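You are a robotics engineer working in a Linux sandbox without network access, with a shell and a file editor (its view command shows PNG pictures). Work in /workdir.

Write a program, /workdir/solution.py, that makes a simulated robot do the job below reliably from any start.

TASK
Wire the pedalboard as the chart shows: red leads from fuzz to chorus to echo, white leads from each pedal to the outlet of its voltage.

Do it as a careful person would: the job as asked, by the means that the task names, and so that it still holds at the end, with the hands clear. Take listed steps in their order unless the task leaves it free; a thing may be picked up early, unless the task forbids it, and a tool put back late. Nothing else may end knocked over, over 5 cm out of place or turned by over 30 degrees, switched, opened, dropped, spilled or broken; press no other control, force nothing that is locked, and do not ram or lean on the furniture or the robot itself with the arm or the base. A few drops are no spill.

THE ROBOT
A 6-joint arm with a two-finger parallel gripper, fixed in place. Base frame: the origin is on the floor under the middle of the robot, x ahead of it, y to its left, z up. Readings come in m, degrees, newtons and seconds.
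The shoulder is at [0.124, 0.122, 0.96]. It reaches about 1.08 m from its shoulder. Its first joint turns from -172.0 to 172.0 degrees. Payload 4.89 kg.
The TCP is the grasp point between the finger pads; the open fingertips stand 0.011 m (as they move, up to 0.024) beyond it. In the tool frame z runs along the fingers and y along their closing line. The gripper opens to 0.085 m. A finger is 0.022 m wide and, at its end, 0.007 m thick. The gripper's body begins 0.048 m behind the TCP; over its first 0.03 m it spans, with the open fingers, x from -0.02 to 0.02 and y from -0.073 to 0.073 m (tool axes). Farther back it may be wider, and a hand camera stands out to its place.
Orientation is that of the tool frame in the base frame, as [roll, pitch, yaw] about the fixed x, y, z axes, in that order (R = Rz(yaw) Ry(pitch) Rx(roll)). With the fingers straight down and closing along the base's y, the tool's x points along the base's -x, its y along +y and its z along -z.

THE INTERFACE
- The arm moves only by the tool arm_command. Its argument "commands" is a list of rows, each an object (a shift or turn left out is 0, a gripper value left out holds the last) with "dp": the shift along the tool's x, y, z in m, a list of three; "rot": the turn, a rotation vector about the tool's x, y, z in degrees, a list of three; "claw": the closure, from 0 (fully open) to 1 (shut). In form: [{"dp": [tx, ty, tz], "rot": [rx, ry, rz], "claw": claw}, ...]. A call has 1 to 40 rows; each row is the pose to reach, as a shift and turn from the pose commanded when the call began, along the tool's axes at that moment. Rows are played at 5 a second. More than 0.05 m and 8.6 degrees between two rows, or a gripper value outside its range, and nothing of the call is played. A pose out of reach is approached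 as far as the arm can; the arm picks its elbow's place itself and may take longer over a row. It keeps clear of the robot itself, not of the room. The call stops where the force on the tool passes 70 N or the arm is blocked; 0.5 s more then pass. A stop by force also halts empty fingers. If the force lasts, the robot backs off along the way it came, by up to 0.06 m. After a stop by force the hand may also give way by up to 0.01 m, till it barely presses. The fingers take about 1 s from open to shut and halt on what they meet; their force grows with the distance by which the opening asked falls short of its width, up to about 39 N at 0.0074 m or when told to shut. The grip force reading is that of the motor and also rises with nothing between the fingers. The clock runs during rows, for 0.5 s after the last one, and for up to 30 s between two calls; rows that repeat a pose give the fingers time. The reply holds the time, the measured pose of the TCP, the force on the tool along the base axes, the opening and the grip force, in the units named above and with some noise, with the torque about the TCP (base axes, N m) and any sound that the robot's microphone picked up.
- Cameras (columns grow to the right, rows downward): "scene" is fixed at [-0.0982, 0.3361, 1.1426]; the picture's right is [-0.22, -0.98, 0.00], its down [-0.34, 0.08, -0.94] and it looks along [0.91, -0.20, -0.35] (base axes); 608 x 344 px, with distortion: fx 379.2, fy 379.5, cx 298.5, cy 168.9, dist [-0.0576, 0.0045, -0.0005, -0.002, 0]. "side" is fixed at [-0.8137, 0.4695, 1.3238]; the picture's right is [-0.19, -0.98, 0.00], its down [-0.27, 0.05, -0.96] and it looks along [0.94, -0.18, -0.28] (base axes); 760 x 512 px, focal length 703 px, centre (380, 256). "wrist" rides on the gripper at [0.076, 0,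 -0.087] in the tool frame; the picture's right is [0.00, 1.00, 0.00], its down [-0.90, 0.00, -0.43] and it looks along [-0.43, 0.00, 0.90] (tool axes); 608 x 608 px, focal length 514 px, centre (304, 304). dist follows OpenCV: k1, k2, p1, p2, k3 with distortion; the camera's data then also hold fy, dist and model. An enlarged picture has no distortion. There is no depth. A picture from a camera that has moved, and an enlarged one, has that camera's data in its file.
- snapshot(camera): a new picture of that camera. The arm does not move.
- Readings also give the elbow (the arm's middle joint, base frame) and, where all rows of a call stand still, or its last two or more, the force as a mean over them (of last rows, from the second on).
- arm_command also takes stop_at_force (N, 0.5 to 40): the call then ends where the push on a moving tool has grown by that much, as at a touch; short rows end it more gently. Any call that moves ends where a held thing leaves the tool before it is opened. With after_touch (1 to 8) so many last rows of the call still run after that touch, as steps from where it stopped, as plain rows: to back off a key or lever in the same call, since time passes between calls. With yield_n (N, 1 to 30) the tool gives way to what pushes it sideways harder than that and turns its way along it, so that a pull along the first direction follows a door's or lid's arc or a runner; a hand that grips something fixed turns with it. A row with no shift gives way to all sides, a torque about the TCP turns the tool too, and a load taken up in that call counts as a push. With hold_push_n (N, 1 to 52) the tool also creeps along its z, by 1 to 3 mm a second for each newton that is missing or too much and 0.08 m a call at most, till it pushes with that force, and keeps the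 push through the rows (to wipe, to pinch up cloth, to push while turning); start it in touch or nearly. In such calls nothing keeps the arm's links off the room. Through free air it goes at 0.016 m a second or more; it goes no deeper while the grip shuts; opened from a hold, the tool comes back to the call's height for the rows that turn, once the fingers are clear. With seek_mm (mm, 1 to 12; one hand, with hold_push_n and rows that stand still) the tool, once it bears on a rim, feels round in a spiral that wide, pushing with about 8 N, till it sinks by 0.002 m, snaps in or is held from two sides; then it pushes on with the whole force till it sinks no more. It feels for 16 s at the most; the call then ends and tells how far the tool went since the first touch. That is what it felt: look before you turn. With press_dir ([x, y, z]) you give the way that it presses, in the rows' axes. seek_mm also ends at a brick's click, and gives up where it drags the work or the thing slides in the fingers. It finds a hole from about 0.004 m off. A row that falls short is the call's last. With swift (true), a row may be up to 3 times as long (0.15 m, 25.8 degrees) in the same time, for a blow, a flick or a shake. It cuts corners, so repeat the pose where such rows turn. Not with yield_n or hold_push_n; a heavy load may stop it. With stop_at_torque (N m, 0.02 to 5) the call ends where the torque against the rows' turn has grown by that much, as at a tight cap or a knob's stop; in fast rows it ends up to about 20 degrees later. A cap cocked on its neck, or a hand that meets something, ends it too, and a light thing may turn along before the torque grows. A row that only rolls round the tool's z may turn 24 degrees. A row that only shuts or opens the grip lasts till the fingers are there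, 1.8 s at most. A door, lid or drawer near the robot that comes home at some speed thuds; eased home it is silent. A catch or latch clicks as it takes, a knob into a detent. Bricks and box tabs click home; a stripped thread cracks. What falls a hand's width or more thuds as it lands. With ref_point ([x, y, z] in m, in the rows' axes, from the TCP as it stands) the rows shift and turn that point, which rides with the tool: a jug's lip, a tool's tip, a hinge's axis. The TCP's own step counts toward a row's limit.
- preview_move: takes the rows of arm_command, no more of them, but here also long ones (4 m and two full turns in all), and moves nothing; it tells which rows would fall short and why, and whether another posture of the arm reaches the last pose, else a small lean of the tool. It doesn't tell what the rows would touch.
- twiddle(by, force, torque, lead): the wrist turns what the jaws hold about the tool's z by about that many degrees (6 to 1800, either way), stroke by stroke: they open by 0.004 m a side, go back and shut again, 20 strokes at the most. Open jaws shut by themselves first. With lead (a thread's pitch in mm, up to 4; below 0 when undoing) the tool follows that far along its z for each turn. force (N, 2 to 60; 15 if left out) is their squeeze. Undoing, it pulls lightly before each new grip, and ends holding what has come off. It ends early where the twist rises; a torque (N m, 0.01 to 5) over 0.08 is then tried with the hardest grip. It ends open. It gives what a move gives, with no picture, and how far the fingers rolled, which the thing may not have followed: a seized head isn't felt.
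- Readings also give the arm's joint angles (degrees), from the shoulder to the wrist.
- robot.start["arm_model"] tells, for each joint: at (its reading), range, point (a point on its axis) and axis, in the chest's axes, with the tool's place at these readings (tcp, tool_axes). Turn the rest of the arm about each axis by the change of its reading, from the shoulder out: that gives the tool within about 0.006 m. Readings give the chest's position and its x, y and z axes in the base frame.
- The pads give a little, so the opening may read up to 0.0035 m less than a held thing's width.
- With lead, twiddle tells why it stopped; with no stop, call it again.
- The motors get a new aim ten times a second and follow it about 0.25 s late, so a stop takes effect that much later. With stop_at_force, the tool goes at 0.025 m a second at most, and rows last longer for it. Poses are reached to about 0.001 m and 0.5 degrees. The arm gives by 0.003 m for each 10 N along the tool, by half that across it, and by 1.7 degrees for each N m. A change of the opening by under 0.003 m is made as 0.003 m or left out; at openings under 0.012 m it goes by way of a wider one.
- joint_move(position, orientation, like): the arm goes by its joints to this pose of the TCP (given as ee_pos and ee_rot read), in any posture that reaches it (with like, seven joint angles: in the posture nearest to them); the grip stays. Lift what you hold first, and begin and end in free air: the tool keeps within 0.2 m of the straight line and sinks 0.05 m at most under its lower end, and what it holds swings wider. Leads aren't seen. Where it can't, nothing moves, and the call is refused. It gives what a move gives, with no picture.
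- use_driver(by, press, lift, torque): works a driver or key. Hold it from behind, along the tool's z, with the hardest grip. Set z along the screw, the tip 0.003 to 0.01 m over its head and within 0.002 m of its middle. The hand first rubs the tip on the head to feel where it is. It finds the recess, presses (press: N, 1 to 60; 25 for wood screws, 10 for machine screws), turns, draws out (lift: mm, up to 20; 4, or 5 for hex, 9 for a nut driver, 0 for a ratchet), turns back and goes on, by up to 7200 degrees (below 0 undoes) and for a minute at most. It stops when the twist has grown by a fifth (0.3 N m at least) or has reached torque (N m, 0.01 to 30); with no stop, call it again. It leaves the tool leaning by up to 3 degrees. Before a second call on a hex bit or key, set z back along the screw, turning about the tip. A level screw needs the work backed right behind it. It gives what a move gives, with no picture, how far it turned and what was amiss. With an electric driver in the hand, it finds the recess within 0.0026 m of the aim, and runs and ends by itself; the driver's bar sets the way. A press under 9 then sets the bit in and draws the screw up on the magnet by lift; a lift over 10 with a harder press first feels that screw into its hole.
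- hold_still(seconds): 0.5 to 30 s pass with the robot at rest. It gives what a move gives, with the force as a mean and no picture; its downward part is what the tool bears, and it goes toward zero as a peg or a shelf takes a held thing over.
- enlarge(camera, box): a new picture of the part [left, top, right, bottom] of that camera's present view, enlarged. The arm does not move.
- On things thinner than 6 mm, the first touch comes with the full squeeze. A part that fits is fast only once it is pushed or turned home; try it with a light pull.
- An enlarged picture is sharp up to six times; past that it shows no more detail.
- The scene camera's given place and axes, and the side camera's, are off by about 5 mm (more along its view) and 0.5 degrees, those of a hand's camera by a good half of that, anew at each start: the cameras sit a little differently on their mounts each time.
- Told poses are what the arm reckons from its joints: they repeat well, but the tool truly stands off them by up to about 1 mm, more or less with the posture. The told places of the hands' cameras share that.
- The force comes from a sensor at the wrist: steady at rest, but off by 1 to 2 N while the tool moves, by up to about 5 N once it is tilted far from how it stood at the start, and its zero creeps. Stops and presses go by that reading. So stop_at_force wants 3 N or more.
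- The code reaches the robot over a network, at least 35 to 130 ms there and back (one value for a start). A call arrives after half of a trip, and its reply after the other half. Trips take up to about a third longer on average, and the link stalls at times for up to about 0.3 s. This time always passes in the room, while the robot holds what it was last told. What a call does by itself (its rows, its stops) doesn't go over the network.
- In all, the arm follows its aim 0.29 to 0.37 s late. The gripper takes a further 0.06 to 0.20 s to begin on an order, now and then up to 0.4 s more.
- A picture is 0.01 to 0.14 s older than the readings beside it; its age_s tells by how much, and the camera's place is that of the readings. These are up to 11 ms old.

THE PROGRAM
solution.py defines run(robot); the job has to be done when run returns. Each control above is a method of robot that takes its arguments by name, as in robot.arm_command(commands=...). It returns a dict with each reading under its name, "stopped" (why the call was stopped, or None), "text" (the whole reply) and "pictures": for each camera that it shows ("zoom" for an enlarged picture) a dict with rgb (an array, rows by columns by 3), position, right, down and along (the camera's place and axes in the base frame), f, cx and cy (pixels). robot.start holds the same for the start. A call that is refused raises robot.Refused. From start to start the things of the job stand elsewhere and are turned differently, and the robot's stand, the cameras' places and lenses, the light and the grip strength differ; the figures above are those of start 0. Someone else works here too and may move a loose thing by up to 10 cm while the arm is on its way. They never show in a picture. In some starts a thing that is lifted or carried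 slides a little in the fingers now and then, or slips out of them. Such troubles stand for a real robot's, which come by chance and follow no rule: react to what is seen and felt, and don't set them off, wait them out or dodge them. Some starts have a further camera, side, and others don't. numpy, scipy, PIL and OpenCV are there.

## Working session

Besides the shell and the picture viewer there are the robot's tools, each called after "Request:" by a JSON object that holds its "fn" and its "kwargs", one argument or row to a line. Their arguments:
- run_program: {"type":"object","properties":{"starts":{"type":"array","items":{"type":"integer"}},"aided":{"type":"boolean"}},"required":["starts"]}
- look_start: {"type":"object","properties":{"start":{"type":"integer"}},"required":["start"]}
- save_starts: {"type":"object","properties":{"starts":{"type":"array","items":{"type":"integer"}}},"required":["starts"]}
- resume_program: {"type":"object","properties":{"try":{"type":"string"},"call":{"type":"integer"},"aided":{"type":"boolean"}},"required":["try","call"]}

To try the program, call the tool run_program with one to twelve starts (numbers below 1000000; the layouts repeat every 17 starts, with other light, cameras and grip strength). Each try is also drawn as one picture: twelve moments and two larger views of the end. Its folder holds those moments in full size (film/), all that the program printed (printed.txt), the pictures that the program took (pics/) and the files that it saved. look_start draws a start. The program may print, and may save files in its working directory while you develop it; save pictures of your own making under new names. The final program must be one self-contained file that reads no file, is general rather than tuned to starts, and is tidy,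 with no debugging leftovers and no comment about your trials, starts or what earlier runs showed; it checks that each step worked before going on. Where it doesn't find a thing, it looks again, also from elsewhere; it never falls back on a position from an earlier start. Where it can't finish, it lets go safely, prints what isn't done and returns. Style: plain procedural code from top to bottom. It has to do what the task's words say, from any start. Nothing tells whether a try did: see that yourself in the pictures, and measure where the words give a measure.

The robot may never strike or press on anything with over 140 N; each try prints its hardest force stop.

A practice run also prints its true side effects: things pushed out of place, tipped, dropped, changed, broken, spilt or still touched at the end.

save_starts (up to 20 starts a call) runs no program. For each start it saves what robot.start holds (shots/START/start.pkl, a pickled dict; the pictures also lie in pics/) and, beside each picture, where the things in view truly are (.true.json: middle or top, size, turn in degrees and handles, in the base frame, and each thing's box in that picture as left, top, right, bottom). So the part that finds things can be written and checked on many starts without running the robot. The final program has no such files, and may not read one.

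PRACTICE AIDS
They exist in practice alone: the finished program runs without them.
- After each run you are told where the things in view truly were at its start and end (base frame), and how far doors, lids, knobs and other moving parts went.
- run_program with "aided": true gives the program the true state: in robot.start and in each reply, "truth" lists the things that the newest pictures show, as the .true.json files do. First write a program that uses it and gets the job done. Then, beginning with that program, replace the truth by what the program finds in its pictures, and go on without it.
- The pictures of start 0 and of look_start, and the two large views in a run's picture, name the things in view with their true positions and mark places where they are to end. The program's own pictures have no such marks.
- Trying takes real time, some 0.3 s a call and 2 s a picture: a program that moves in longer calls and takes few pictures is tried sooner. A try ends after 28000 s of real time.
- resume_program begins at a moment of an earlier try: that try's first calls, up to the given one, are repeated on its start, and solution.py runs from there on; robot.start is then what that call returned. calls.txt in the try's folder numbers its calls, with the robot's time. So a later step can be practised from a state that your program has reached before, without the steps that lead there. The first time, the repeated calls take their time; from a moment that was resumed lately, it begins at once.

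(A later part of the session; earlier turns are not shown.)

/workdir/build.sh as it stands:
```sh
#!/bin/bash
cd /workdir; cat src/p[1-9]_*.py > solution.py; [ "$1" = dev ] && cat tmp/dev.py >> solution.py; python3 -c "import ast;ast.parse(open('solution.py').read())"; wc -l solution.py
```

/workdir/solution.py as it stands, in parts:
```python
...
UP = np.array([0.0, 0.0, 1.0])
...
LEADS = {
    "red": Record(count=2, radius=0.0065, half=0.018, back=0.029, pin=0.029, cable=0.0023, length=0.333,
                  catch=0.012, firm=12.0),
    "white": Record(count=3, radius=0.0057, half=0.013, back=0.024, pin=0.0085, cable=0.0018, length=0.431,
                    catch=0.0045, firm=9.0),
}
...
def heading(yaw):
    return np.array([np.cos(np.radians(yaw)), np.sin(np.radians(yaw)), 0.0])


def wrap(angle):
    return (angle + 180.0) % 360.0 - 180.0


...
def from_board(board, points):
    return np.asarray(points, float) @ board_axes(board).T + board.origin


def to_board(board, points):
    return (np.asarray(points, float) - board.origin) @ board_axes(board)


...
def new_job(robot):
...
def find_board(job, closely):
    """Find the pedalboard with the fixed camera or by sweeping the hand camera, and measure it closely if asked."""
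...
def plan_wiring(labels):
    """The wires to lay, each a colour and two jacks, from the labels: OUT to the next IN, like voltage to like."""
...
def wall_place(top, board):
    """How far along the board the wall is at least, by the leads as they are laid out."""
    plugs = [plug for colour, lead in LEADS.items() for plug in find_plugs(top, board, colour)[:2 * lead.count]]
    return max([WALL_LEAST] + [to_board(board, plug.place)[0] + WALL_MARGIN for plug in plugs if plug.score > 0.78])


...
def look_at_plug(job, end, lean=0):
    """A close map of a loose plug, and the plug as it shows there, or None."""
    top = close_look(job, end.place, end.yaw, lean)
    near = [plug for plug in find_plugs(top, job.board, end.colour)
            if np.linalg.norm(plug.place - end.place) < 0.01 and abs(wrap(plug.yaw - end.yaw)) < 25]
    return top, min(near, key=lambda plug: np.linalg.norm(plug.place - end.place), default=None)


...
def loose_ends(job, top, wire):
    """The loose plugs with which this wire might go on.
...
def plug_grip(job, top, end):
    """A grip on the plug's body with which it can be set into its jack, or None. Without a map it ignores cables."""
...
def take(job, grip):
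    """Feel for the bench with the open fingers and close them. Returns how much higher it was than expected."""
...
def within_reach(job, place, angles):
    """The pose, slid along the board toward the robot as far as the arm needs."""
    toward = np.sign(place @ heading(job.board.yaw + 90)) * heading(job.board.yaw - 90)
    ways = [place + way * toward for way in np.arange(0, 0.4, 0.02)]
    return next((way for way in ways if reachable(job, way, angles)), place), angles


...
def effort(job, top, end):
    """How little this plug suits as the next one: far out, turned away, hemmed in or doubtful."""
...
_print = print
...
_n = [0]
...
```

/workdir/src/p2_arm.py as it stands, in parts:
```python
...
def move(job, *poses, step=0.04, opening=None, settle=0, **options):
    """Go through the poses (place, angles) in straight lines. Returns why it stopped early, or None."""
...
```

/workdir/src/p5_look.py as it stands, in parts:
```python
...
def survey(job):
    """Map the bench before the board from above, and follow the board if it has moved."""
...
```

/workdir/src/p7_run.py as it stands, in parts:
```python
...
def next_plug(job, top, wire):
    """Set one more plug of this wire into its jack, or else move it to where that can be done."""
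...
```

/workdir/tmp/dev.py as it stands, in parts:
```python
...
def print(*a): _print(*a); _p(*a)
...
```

```bash
cd /workdir && ls runs/019_start33/pics | head -5; cat > tmp/b2.py <<'E'
    top = survey(job)
    wire = next(wire for wire in job.wires if not set(wire.jacks) <= set(job.seated))
    global draw
    cam = 'side' if 'side' in robot.start.get('cams', ['scene']) else 'scene'
    def shot(name):
        for c in ('scene', 'side'):
            try: cv2.imwrite(f'z{c}{name}.png', np.array(robot.snapshot(camera=c)['pictures'][c]['rgb'])[:, :, ::-1])
            except Exception: pass
    def draw(job, ways, force=6):
        for k, way in enumerate(ways):
            move(job, way, step=0.02, stop_at_force=9)
            if k >= 4:
                for j in range(3 if k in (6, 7) else 1): shot(f'{k:02d}{j}')
    next_plug(job, top, wire)
    survey(job)
E
python3 tmp/mk.py 019_start33 7 tmp/b2.py
```

```text
000_scene.json
000_scene.png
000_side.json
000_side.png
000_wrist.json
019_start33 call 246
```

Request:
{"fn": "resume_program", "kwargs": {
  "try": "019_start33",
  "call": 246
}}

```text
start 33: the program ran to its end; ended at 657 s after 77 calls; force stops 0; side effects: none; picture: runs/020_start33/film.png
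truly, at the start (base frame, m): patch lead middle [0.741, 0.282, 0.743]; patch plug middle [0.596, 0.42, 0.746], turned 49.0 degrees; patch plug middle [0.887, 0.144, 0.746], turned 48.0 degrees; patch lead middle [0.82, 0.145, 0.743]; patch plug middle [0.67, 0.279, 0.746], turned 51.0 degrees; patch plug middle [0.97, 0.012, 0.746], turned 50.0 degrees; power lead middle [0.663, 0.233, 0.742]; power plug middle [0.486, 0.389, 0.746], turned -131.0 degrees; power plug middle [0.84, 0.077, 0.746], turned -131.0 degrees; power lead middle [0.758, 0.12, 0.742]; power plug middle [0.577, 0.271, 0.746], turned -130.0 degrees; power lead middle [0.672, 0.129, 0.742]; power plug middle [0.507, 0.297, 0.746], turned -136.0 degrees; power plug middle [0.837, -0.04, 0.746], turned -136.0 degrees; humbucker middle [0.438, 0.791, 0.771], turned -45.0 degrees
truly, at the end (base frame, m): patch lead middle [0.657, 0.298, 0.761]; patch plug middle [0.801, 0.281, 0.781], turned -110.0 degrees; patch plug middle [0.662, 0.44, 0.781], turned -47.0 degrees; patch lead middle [0.783, 0.133, 0.761]; patch plug middle [0.849, 0.226, 0.781], turned 132.0 degrees; patch plug middle [0.895, 0.174, 0.781], turned 15.0 degrees; power lead middle [0.741, 0.188, 0.761]; power plug middle [0.915, 0.143, 0.781], turned 132.0 degrees; power plug middle [0.728, 0.357, 0.781], turned -49.0 degrees; power lead middle [0.627, 0.303, 0.752]; power plug middle [0.821, 0.25, 0.781], turned -115.0 degrees; power plug middle [0.465, 0.467, 0.746], turned 40.0 degrees; power lead middle [0.672, 0.129, 0.742]; power plug middle [0.507, 0.297, 0.746], turned -134.0 degrees; power plug middle [0.837, -0.04, 0.746], turned -134.0 degrees
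1 PLUG -106 -184 99 > chorus 0 m 150
   land [-274. -110.]
```

```bash
cd /workdir && python3 - <<'E'
import cv2,numpy as np,glob
for cam in ('scene','side'):
    fs=sorted(glob.glob(f'runs/020_start33/z{cam}*.png')); print(cam,len(fs),cv2.imread(fs[0]).shape)
a=cv2.imread('runs/020_start33/zscene060.png'); b=cv2.imread('runs/020_start33/zside060.png')
b=cv2.resize(b,None,fx=a.shape[0]/b.shape[0],fy=a.shape[0]/b.shape[0])
cv2.imwrite('tmp/a.png',np.hstack([a,b[:a.shape[0]]]))
E
```

```text
scene 16 (344, 608, 3)
side 16 (512, 760, 3)
```

View /workdir/tmp/a.png

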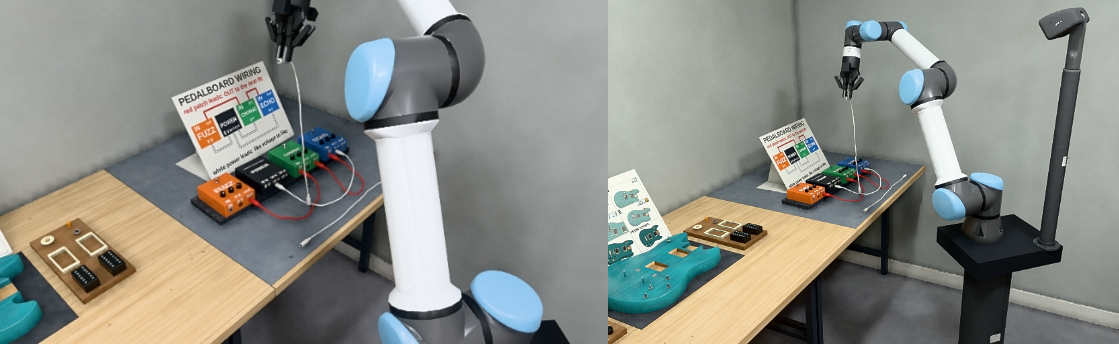

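```bash
cd /workdir && python3 - <<'E'
import cv2,numpy as np,glob
fs=sorted(glob.glob('runs/020_start33/zside*.png'))[1:15]
ims=[]
for f in fs:
    im=cv2.imread(f)[90:370,250:450].copy(); cv2.putText(im,f[-7:-4],(5,20),0,0.6,(0,0,255),2); ims.append(im)
cv2.imwrite('tmp/a.png',np.vstack([np.hstack(ims[:7]),np.hstack(ims[7:14])]))
E
cut -c1-90 runs/020_start33/moves.txt | sed -n '20,34p'
```

```text
582.9 [-130.9 -175.4  152.9] [140.4   5.6  -0.3] F[ 0.2  0.6 -1. ] w0.0112 [] 
586.4 [-131.2 -161.7  221.4] [140.4   8.6  -0.1] F[ 0.5  0.7 -0.9] w0.0112 [] 
589.9 [-130.5 -148.9  291.8] [140.4  11.3   0.3] F[ 0.2  0.7 -1.1] w0.0112 [] 
593.4 [-131.3 -136.   360.6] [140.3  14.3   0. ] F[ 0.2  0.8 -0.8] w0.0112 [] 
597.2 [-130.7 -123.9  431.1] [140.7  17.3  -0.4] F[ 0.3  0.4 -0.9] w0.0112 [] 
600.9 [-131.5 -109.4  500.6] [140.6  19.9   0.3] F[ 0.2  0.6 -0.7] w0.0112 [] 
607.8 [-274.  -110.2  501.1] [-49.2  20.1   0.3] F[ 0.4  0.6 -0.4] w0.0112 [] 
612.2 [-215.2 -109.4  447.7] [-48.6  20.1   0.2] F[ 0.   0.6 -0.1] w0.0112 [] 
615.9 [-168.  -108.5  396.3] [-47.2  19.7  -0.2] F[ 0.2  0.7 -0.1] w0.0112 [] 
619.5 [-124.2 -106.5  343.6] [-44.1  19.2  -0.1] F[ 0.2  0.8 -0.3] w0.0112 [] 
623.1 [ -82.2 -101.9  291.6] [-37.6  17.7   0.1] F[-0.   0.6  0.1] w0.0112 [] 
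626.5 [-42.5 -93.4 239. ] [-26.6  15.6   0.2] F[-0.2  0.1 -0.5] w0.0112 [] 
630.0 [ -3.6 -83.  186.9] [-10.8  12.9   0.1] F[-0.3  0.7 -0.2] w0.0112 [] 
633.6 [ 34.4 -66.  134.9] [11.5  8.7 -0.2] F[ 0.4  0.3 -0.2] w0.0112 [] 
637.1 [ 70.6 -44.   82.2] [41.4  2.9  0.3] F[0.1 0.4 0.3] w0.0112 [] 
```

View /workdir/tmp/a.png

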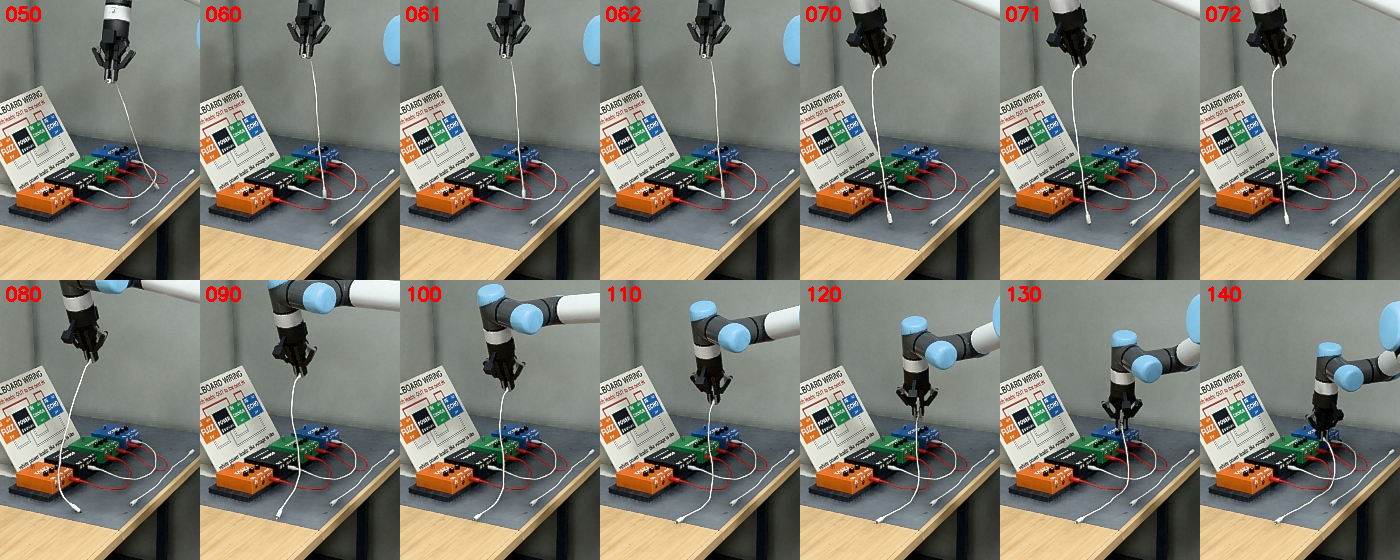

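```bash
cd /workdir && cat > tmp/e4.py <<'E'

def run(robot):
    job = new_job(robot)
    job.wires = plan_wiring(find_board(job, closely=True))
    top = survey(job); job.wall = wall_place(top, job.board); board = job.board
    ends = loose_ends(job, top, job.wires[2])
    end = min(ends, key=lambda end: effort(job, top, end))
    view, plug = look_at_plug(job, end)
    end.place, end.yaw = plug.place, end.yaw + wrap(plug.yaw - end.yaw)
    take(job, plug_grip(job, view, end))
    lead = LEADS['white']; height = 0.5; level = 0.082; angles = np.array([board.yaw, 3, 0])
    def plugs():
        r = robot.snapshot(camera='scene'); t = r['truth']; t = t['things'] if isinstance(t, dict) else t
        return [(to_board(board, x['centre']), x) for x in t if x['name'] == 'power plug']
    fixed = [p for p, _ in plugs() if np.linalg.norm(p - to_board(board, job.place)) > 0.05 and np.linalg.norm(p - to_board(board, end.path[-1])) > 0.05]
    for jx, sx, sy in ((0.071, -0.30, -0.09), (-0.107, -0.36, -0.09), (0.213, -0.13, -0.08), (-0.107, -0.42, -0.09)):
        for name, turn, dy, power in (('A', 0, 0.06, 1), ('B', -90, 0, 1), ('C', -45, 0.04, 1), ('D', -90, 0, 0.7)):
            start = to_board(board, job.place)
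            move(job, within_reach(job, from_board(board, [start[0], -0.08, height]), job.angles), step=0.015)
            trailing = np.array([board.yaw + turn, 10, 0]); goal = np.array([jx, -0.045, 0]); spot = np.array([sx, sy + dy, 0])
            ways = []
            for sine, cosine in [heading(90 - a)[:2] for a in range(0, 91, 15)]:
                way = np.r_[spot[0] + sine * (jx - sx), spot[1] + (1 - cosine) ** 2 * (goal[1] - spot[1]) - (0.08 * sine * cosine if turn == 0 else 0), level + abs(cosine) ** power * (height - level)]
                ways.append(within_reach(job, from_board(board, way), angles + abs(cosine) ** 0.5 * (trailing - angles)))
            move(job, ways[0], step=0.012, settle=5)
            for way in ways[1:]: move(job, way, step=0.008)
            move(job, (job.place - 0.022 * UP + 0.027 * heading(board.yaw), angles), step=0.008)
            here = to_board(board, job.place)
            _print(name, jx, (sx, sy), [((p * 1000).round().astype(int).tolist(), x['tilt']) for p, x in plugs() if np.linalg.norm(p - here) > 0.05 and all(np.linalg.norm(p - f) > 0.012 for f in fixed)])
            cv2.imwrite(f'z{len(_n):02d}.jpg', np.array(robot.snapshot(camera='scene')['pictures']['scene']['rgb'])[:, :, ::-1]); _n.append(0)
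E
./build.sh dev; cat tmp/e4.py >> solution.py
```

```text
1365 solution.py
```

Request:
{"fn": "run_program", "kwargs": {
  "starts": [33,35],
  "aided": true
}}

```text
start 33: the program ran to its end; ended at 617 s after 214 calls; force stops 0; side effects: pb power2 a is still touched; picture: runs/021_start33/film.png
truly, at the start (base frame, m): patch lead middle [0.741, 0.282, 0.743]; patch plug middle [0.596, 0.42, 0.746], turned 49.0 degrees; patch plug middle [0.887, 0.144, 0.746], turned 48.0 degrees; patch lead middle [0.82, 0.145, 0.743]; patch plug middle [0.67, 0.279, 0.746], turned 51.0 degrees; patch plug middle [0.97, 0.012, 0.746], turned 50.0 degrees; power lead middle [0.663, 0.233, 0.742]; power plug middle [0.486, 0.389, 0.746], turned -131.0 degrees; power plug middle [0.84, 0.077, 0.746], turned -131.0 degrees; power lead middle [0.758, 0.12, 0.742]; power plug middle [0.577, 0.271, 0.746], turned -130.0 degrees; power lead middle [0.672, 0.129, 0.742]; power plug middle [0.507, 0.297, 0.746], turned -136.0 degrees; power plug middle [0.837, -0.04, 0.746], turned -136.0 degrees; humbucker middle [0.438, 0.791, 0.771], turned -45.0 degrees
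truly, at the end (base frame, m): patch lead middle [0.741, 0.282, 0.743]; patch plug middle [0.596, 0.42, 0.747], turned -132.0 degrees; patch plug middle [0.887, 0.144, 0.747], turned -133.0 degrees; patch lead middle [0.819, 0.143, 0.743]; patch plug middle [0.67, 0.277, 0.747], turned 44.0 degrees; power lead middle [0.582, 0.365, 0.754]; power plug middle [0.7, 0.381, 0.778], turned 41.0 degrees; power plug middle [0.473, 0.532, 0.746], turned 37.0 degrees; power lead middle [0.758, 0.119, 0.742]; power plug middle [0.578, 0.27, 0.746], turned 17.0 degrees; power lead middle [0.672, 0.129, 0.742]; power plug middle [0.507, 0.297, 0.746], turned -136.0 degrees; pedalboard middle [0.841, 0.362, 0.781], turned -49.0 degrees; wiring chart middle [1.03, 0.499, 0.873], turned -43.0 degrees
A 0.071 (-0.3, -0.09) [([-217, -87, 6], 90)]
B 0.071 (-0.3, -0.09) [([-236, -95, 6], 90)]
C 0.071 (-0.3, -0.09) [([-192, -86, 6], 90)]
D 0.071 (-0.3, -0.09) [([-189, -92, 6], 90)]
A -0.107 (-0.36, -0.09) [([-275, -98, 6], 90)]
B -0.107 (-0.36, -0.09) [([-370, -88, 6], 90)]
C -0.107 (-0.36, -0.09) [([-313, -83, 6], 90)]
D -0.107 (-0.36, -0.09) [([-390, -82, 6], 90)]
A 0.213 (-0.13, -0.08) [([-11, -93, 6], 90)]
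B 0.213 (-0.13, -0.08) [([-62, -83, 6], 90)]
C 0.213 (-0.13, -0.08) [([-53, -73, 6], 90)]
D 0.213 (-0.13, -0.08) [([-108, -73, 6], 90)]
A -0.107 (-0.42, -0.09) [([-310, -97, 6], 90)]
B -0.107 (-0.42, -0.09) [([-457, -80, 6], 90)]
C -0.107 (-0.42, -0.09) [([-436, -68, 6], 90)]
D -0.107 (-0.42, -0.09) [([-371, -89, 6], 90)]

start 35: the program ran to its end; ended at 603 s after 211 calls; force stops 0; side effects: pb power4 a is still touched; picture: runs/021_start35/film.png
truly, at the start (base frame, m): patch lead middle [0.767, 0.243, 0.743]; patch plug middle [0.624, 0.385, 0.746], turned 48.0 degrees; patch plug middle [0.909, 0.101, 0.746], turned 47.0 degrees; patch lead middle [0.773, 0.186, 0.743]; patch plug middle [0.631, 0.328, 0.746], turned 48.0 degrees; patch plug middle [0.915, 0.044, 0.746], turned 47.0 degrees; power lead middle [0.75, 0.113, 0.744]; power plug middle [0.609, 0.302, 0.746], turned -136.0 degrees; power plug middle [0.885, -0.079, 0.746], turned 36.0 degrees; power lead middle [0.745, 0.132, 0.743]; power plug middle [0.569, 0.285, 0.746], turned -137.0 degrees; power plug middle [0.915, -0.027, 0.746], turned -136.0 degrees; power lead middle [0.66, 0.206, 0.742]; power plug middle [0.509, 0.386, 0.746], turned -143.0 degrees; power plug middle [0.809, 0.023, 0.746], turned -148.0 degrees
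truly, at the end (base frame, m): patch lead middle [0.767, 0.243, 0.743]; patch plug middle [0.624, 0.385, 0.746], turned 48.0 degrees; patch plug middle [0.909, 0.101, 0.746], turned 47.0 degrees; patch lead middle [0.773, 0.186, 0.743]; patch plug middle [0.631, 0.328, 0.747], turned -134.0 degrees; patch plug middle [0.915, 0.044, 0.747], turned -135.0 degrees; power lead middle [0.744, 0.115, 0.743]; power plug middle [0.605, 0.304, 0.746], turned -152.0 degrees; power plug middle [0.883, -0.075, 0.746], turned 37.0 degrees; power lead middle [0.733, 0.126, 0.742]; power plug middle [0.563, 0.287, 0.746], turned -138.0 degrees; power plug middle [0.912, -0.026, 0.746], turned 53.0 degrees; power lead middle [0.603, 0.339, 0.746]; power plug middle [0.706, 0.345, 0.785], turned -133.0 degrees; power plug middle [0.457, 0.492, 0.746], turned 52.0 degrees; pedalboard middle [0.851, 0.348, 0.781], turned -40.0 degrees
A 0.071 (-0.3, -0.09) [([-211, -91, 6], 90)]
B 0.071 (-0.3, -0.09) [([-312, -83, 6], 90)]
C 0.071 (-0.3, -0.09) [([-290, -69, 6], 90)]
D 0.071 (-0.3, -0.09) [([-241, -91, 6], 90)]
A -0.107 (-0.36, -0.09) [([-401, -71, 6], 90)]
B -0.107 (-0.36, -0.09) [([-437, -95, 6], 90)]
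C -0.107 (-0.36, -0.09) [([-427, -75, 6], 90)]
D -0.107 (-0.36, -0.09) [([-419, -91, 6], 90)]
A 0.213 (-0.13, -0.08) [([-50, -75, 6], 90)]
B 0.213 (-0.13, -0.08) [([-110, -98, 6], 90)]
C 0.213 (-0.13, -0.08) [([-82, -72, 6], 90)]
D 0.213 (-0.13, -0.08) [([-95, -99, 6], 89)]
A -0.107 (-0.42, -0.09) [([-357, -74, 6], 90)]
B -0.107 (-0.42, -0.09) [([-483, -91, 6], 90)]
C -0.107 (-0.42, -0.09) [([-459, -67, 6], 90)]
D -0.107 (-0.42, -0.09) [([-393, -69, 6], 90)]
```

```bash
cd /workdir && wc -l src/*.py && cat build.sh && cat src/p1_core.py src/p2_arm.py
```

```text
  133 src/p1_core.py
  136 src/p2_arm.py
  194 src/p3_board.py
  211 src/p4_leads.py
  151 src/p5_look.py
  365 src/p6_hand.py
  100 src/p7_run.py
 1290 total
#!/bin/bash
cd /workdir; cat src/p[1-9]_*.py > solution.py; [ "$1" = dev ] && cat tmp/dev.py >> solution.py; python3 -c "import ast;ast.parse(open('solution.py').read())"; wc -l solution.py
"""Wire a pedalboard: two red patch leads from pedal to pedal, three white leads to the power supply."""
import itertools
from types import SimpleNamespace as Record

import cv2
import numpy as np
from scipy import ndimage
from scipy.optimize import least_squares
from scipy.spatial.transform import Rotation

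UP = np.array([0.0, 0.0, 1.0])
BENCH_HEIGHT = 0.74
CAMERA_IN_TOOL = np.array([0.076, 0.0, -0.087])
FINGER_TIP, FINGER_HALF, FINGER_THICKNESS = 0.024, 0.011, 0.007
STIFFNESS = 3300.0
CARRY_HEIGHT, ARCH_HEIGHT = 0.058, 0.18
SWING, LEAN = 7.5, 28
HOME_GAP = 0.0025
BARE = 4
DROOP = 0.12

# The pedalboard, in its own frame: x along the row of boxes from fuzz to echo, y into the
# boxes from the mouths of the jacks, z up from the bench. The bench ends at a wall beyond the echo,
# which is at least so far along x, and at least that margin beyond the leads as they are laid out.
BOXES = {"fuzz": -0.213, "supply": -0.071, "chorus": 0.071, "echo": 0.213}
JACK_PITCH = 0.036
JACK_HEIGHT = 0.041
BOX_TOP = 0.066
FRAME_HALF, STRIP_HALF = 0.292, 0.35
WALL_LEAST, WALL_MARGIN = 0.40, 0.11
JACKS = [(box, k) for box in BOXES for k in (-1, 0, 1)]

# The leads. Places on a plug count from the middle of its body toward its tip; back is where the
# cable leaves it, and length is that of the cable between the two plugs. A plug enters its jack
# lightly till it is catch short of home, and bears on the jack's end from the force firm on.
LEADS = {
    "red": Record(count=2, radius=0.0065, half=0.018, back=0.029, pin=0.029, cable=0.0023, length=0.333,
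                  catch=0.012, firm=12.0),
    "white": Record(count=3, radius=0.0057, half=0.013, back=0.024, pin=0.0085, cable=0.0018, length=0.431,
                    catch=0.0045, firm=9.0),
}


# ---------------------------------------------------------------- geometry and pictures

def heading(yaw):
    return np.array([np.cos(np.radians(yaw)), np.sin(np.radians(yaw)), 0.0])


def wrap(angle):
    return (angle + 180.0) % 360.0 - 180.0


def tool_axes(angles):
    """Tool frame for (yaw, pitch, roll): the camera looks toward yaw, pitch leans the fingers that way."""
    yaw, pitch, roll = angles
    return Rotation.from_euler("ZXY", [yaw, roll, -pitch], degrees=True).as_matrix() * [-1, 1, -1]


def board_axes(board):
    return np.column_stack([heading(board.yaw - 90), heading(board.yaw), UP])


def from_board(board, points):
    return np.asarray(points, float) @ board_axes(board).T + board.origin


def to_board(board, points):
    return (np.asarray(points, float) - board.origin) @ board_axes(board)


def jack_place(jack):
    return np.array([BOXES[jack[0]] + jack[1] * JACK_PITCH, 0.0, JACK_HEIGHT])


def make_view(picture, mount=np.zeros(6)):
    """A picture with its camera; mount is the camera's shift and turn from its told place."""
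    axes = np.column_stack([picture["right"], picture["down"], picture["along"]])
    return Record(picture=picture, rgb=np.ascontiguousarray(picture["rgb"]),
                  position=np.asarray(picture["position"]) + axes @ mount[:3],
                  axes=axes @ Rotation.from_rotvec(mount[3:]).as_matrix(),
                  f=picture["f"], centre=np.array([picture["cx"], picture["cy"]]) - 0.5,
                  k1=picture["dist"][0] if "dist" in picture else 0.0)


def project(view, points):
    local = (np.asarray(points, float) - view.position) @ view.axes
    flat = np.clip(local[..., :2] / np.maximum(local[..., 2:], 1e-6), -1.5, 1.5)
    return view.centre + view.f * flat * (1 + view.k1 * (flat ** 2).sum(-1, keepdims=True))


def sample(image, pixels):
    """The image at these pixel places, 0 outside it."""
    pixels = np.asarray(pixels, np.float32)
    rows = pixels.reshape(-1, pixels.shape[-2], 2)
    values = np.concatenate([cv2.remap(image, rows[i:i + 30000], None, cv2.INTER_LINEAR)
                             for i in range(0, len(rows), 30000)])
    return values.reshape(pixels.shape[:-1] + image.shape[2:])


def plane(origin, first, second, columns, rows):
    return origin + np.asarray(columns)[None, :, None] * first + np.asarray(rows)[:, None, None] * second


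def pedal_colours(rgb):
    hue, sat, val = cv2.split(cv2.cvtColor(rgb, cv2.COLOR_RGB2HSV))
    masks = [(hue >= 5) & (hue <= 18) & (sat > 150), (hue >= 55) & (hue <= 88) & (sat > 80),
             (hue >= 98) & (hue <= 118) & (sat > 155)]
    return (np.dstack(masks) & (val > 45)[..., None]).astype(np.float32)


def find_board_roughly(views):
    """The board whose orange, green and blue tops best fit all the views, or None."""
    cell = 0.005
    xs, ys = np.arange(-0.2, 1.4, cell), np.arange(-1.2, 1.2, cell)
    grid = plane(UP * (BENCH_HEIGHT + BOX_TOP - 0.01), np.eye(3)[0], np.eye(3)[1], xs, ys)
    colour = np.zeros(grid.shape, np.float32)
    for view in views:
        pixels = project(view, grid)
        tops = cv2.GaussianBlur(sample(pedal_colours(view.rgb), pixels), (0, 0), 5)
        colour += tops - 0.6 * cv2.GaussianBlur(tops, (0, 0), 12)
    best = Record(score=0.0)
    for yaw in np.arange(-120.0, 120.0, 1.5):
        fits = []
        for k, box in enumerate(("fuzz", "chorus", "echo")):
            shift = (heading(yaw - 90) * BOXES[box] + heading(yaw) * 0.06)[:2] / cell
            fits.append(cv2.warpAffine(np.ascontiguousarray(colour[..., k]), np.c_[np.eye(2), -shift],
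                                       (len(xs), len(ys))))
        score = np.cbrt(np.prod(np.maximum(fits, 0), axis=0))
        row, column = np.unravel_index(score.argmax(), score.shape)
        if score[row, column] > best.score:
            best = Record(score=score[row, column], yaw=yaw, origin=np.array([xs[column], ys[row], BENCH_HEIGHT]))
    return best if best.score > 0.2 else None


# ---------------------------------------------------------------- the arm

class Trouble(Exception):
    """A step did not work out; the caller may look again and retry."""


def arm_pose(model, joints):
    """Place and axes of the tool at these joint angles, how the joints move it, and where they are."""
    turn, shift, axes, points = np.eye(3), np.zeros(3), [], []
    for angle, zero, point, axis in zip(joints, model["at"], model["point"], model["axis"]):
        axes.append(turn @ axis)
        points.append(turn @ point + shift)
        turn = turn @ cv2.Rodrigues(np.radians(angle - zero) * np.array(axis, float))[0]
        shift = points[-1] - turn @ point
    place = turn @ model["tcp"] + shift
    rates = np.vstack([np.cross(axes, place - np.array(points)).T, np.array(axes).T])
    return place + model["chest"], turn @ np.array(model["tool_axes"]).T, rates, np.array(points) + model["chest"]


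def off_wall(job, place, axes, joint_places):
    """Whether wrist, hand and camera stay short of the wall at the bench's end."""
    parts = np.vstack([joint_places[4:], place - 0.25 * axes[:, 2], place + axes @ CAMERA_IN_TOOL])
    return job.board is None or np.all(to_board(job.board, parts)[:, 0] + [0.08, 0.06, 0.07, 0.07, 0.03] < job.wall)


def reachable(job, place, angles):
    """Whether the arm takes this pose in its usual posture, well within its joints' ranges and off the wall."""
    model = job.model
    bearing = np.degrees(np.arctan2(place[1], place[0]))
    joints = np.array([bearing - 15, 15, 0, 100, 115, 90, bearing - 15 - angles[0]], float)
    axes = tool_axes(angles)
    for _ in range(25):
        now, now_axes, rates, joint_places = arm_pose(model, joints)
        miss = np.r_[place - now, cv2.Rodrigues(axes @ now_axes.T)[0].ravel()]
        if np.linalg.norm(miss) < 1e-3:
            low, high = np.array(model["range"], float).T
            spare = np.array([4, 4, -1, 4, 4, 4, 3])
            return bool(np.all((joints > low + spare) & (joints < high - spare)) and joints[3] > 16
                        and 25 < joints[5] < 155 and off_wall(job, place, axes, joint_places))
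        step = np.degrees(rates.T @ np.linalg.solve(rates @ rates.T + 1e-4 * np.eye(6), miss))
        joints += step * min(1.0, 25 / np.abs(step).max())
    return False


def note(job, reply):
    job.reply = reply
    job.snap |= any(line.startswith("heard") and "snap" in line for line in reply.get("text", "").splitlines())
    job.place = np.array(reply["ee_pos"], float)
    job.axes = Rotation.from_euler("xyz", reply["ee_rot"], degrees=True).as_matrix()
    yaw, roll, pitch = Rotation.from_matrix(job.axes * [-1, 1, -1]).as_euler("ZXY", degrees=True)
    wrist = reply["joint angles"][0] - reply["joint angles"][6]
    job.angles = np.array([wrist + wrap(yaw - wrist), -pitch, roll])
    return reply


def move(job, *poses, step=0.04, opening=None, settle=0, **options):
    """Go through the poses (place, angles) in straight lines. Returns why it stopped early, or None."""
    path, last = [], (job.place, job.angles)
    for place, angles in poses:
        place, angles = np.array(place, float), np.array(angles, float)
        count = int(max(np.linalg.norm(place - last[0]) / step, np.abs(angles - last[1]).sum() / 7.5)) + 1
        path += [(last[0] + (place - last[0]) * k / count, last[1] + (angles - last[1]) * k / count)
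                 for k in range(1, count + 1)]
        last = (place, angles)
    path += [last] * settle
    origin, axes = job.place, job.axes
    for first in range(0, len(path), 36):
        part = path[first:first + 36]
        rows = [{"dp": (axes.T @ (place - origin)).tolist(),
                 "rot": Rotation.from_matrix(axes.T @ tool_axes(angles)).as_rotvec(degrees=True).tolist()}
                for place, angles in part]
        if opening is not None:
            rows = [dict(row, claw=1 - opening / 0.085) for row in rows]
        stopped = note(job, job.robot.arm_command(commands=rows, **options))["stopped"]
        if stopped:
            return stopped
        origin, axes = part[-1][0], tool_axes(part[-1][1])
    return None


def travel(job, pose, opening=None, height=0.15):
    """Take the empty hand to a pose, over everything on the bench."""
    place, angles = pose
    level = BENCH_HEIGHT + height
    ways = [(job.place + UP * (level - job.place[2]), job.angles)] if job.place[2] < level - 0.005 else []
    if ways and move(job, *ways):
        raise Trouble("the hand met something on its way up")
    ways = [(place + UP * (level - place[2]), angles)] if place[2] < level - 0.005 else []
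    if move(job, *ways, pose, opening=opening, settle=3):
        raise Trouble("the hand met something on its way")


def look(job, box=None):
    if box is None:
        return make_view(job.robot.snapshot(camera="wrist")["pictures"]["wrist"], job.mount)
    return make_view(job.robot.enlarge(camera="wrist", box=list(box))["pictures"]["zoom"], job.mount)


def camera_pose(target, distance, yaw, pitch, raised=0.0):
    """Tool pose from which the hand camera sees target, so many degrees above the middle of its picture."""
    axes = tool_axes((yaw, pitch, 0))
    slant = np.radians(25.5 - raised)
    sight = axes @ [-np.sin(slant), 0, np.cos(slant)]
    return target - distance * sight - axes @ CAMERA_IN_TOOL, np.array([yaw, pitch, 0.0])


def swung(pose, axis, angle, pivot=None):
    """The pose after turning the hand about an axis through the pivot, or else through its camera."""
    place, angles = pose
    pivot = place + tool_axes(angles) @ CAMERA_IN_TOOL if pivot is None else pivot
    turn = Rotation.from_rotvec(axis * angle, degrees=True).as_matrix()
    yaw, roll, pitch = Rotation.from_matrix(turn @ tool_axes(angles) * [-1, 1, -1]).as_euler("ZXY", degrees=True)
    return pivot + turn @ (place - pivot), np.array([angles[0] + wrap(yaw - angles[0]), -pitch, roll])


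def overhead_pose(job, board, front):
    """A pose high over the bench that shows the strip so far before the board, with room to swing."""
    target = from_board(board, [0, -front, 0])
    for _ in range(12):
        for pitch in (-10, -3, 4, 11):
            pose = camera_pose(target, 0.6, board.yaw, pitch, 8)
            if all(reachable(job, *swung(pose, heading(board.yaw), angle)) for angle in (-SWING, SWING)):
                return pose
        target = target * [0.94, 0.94, 1]
    raise Trouble("no view of the bench is within reach")


def new_job(robot):
    start = robot.start
    job = Record(robot=robot, model=dict(start["arm_model"], chest=np.array(start["chest position"], float)),
                 mount=np.zeros(6), board=None, wall=WALL_LEAST, tops=None, wires=[], seated={}, snapped=set(), allowed={},
                 ghosts=[], spoilt=[], held=None, rest=None, snap=False, stalls=0, misses=0)
    note(job, start)
    return job
```

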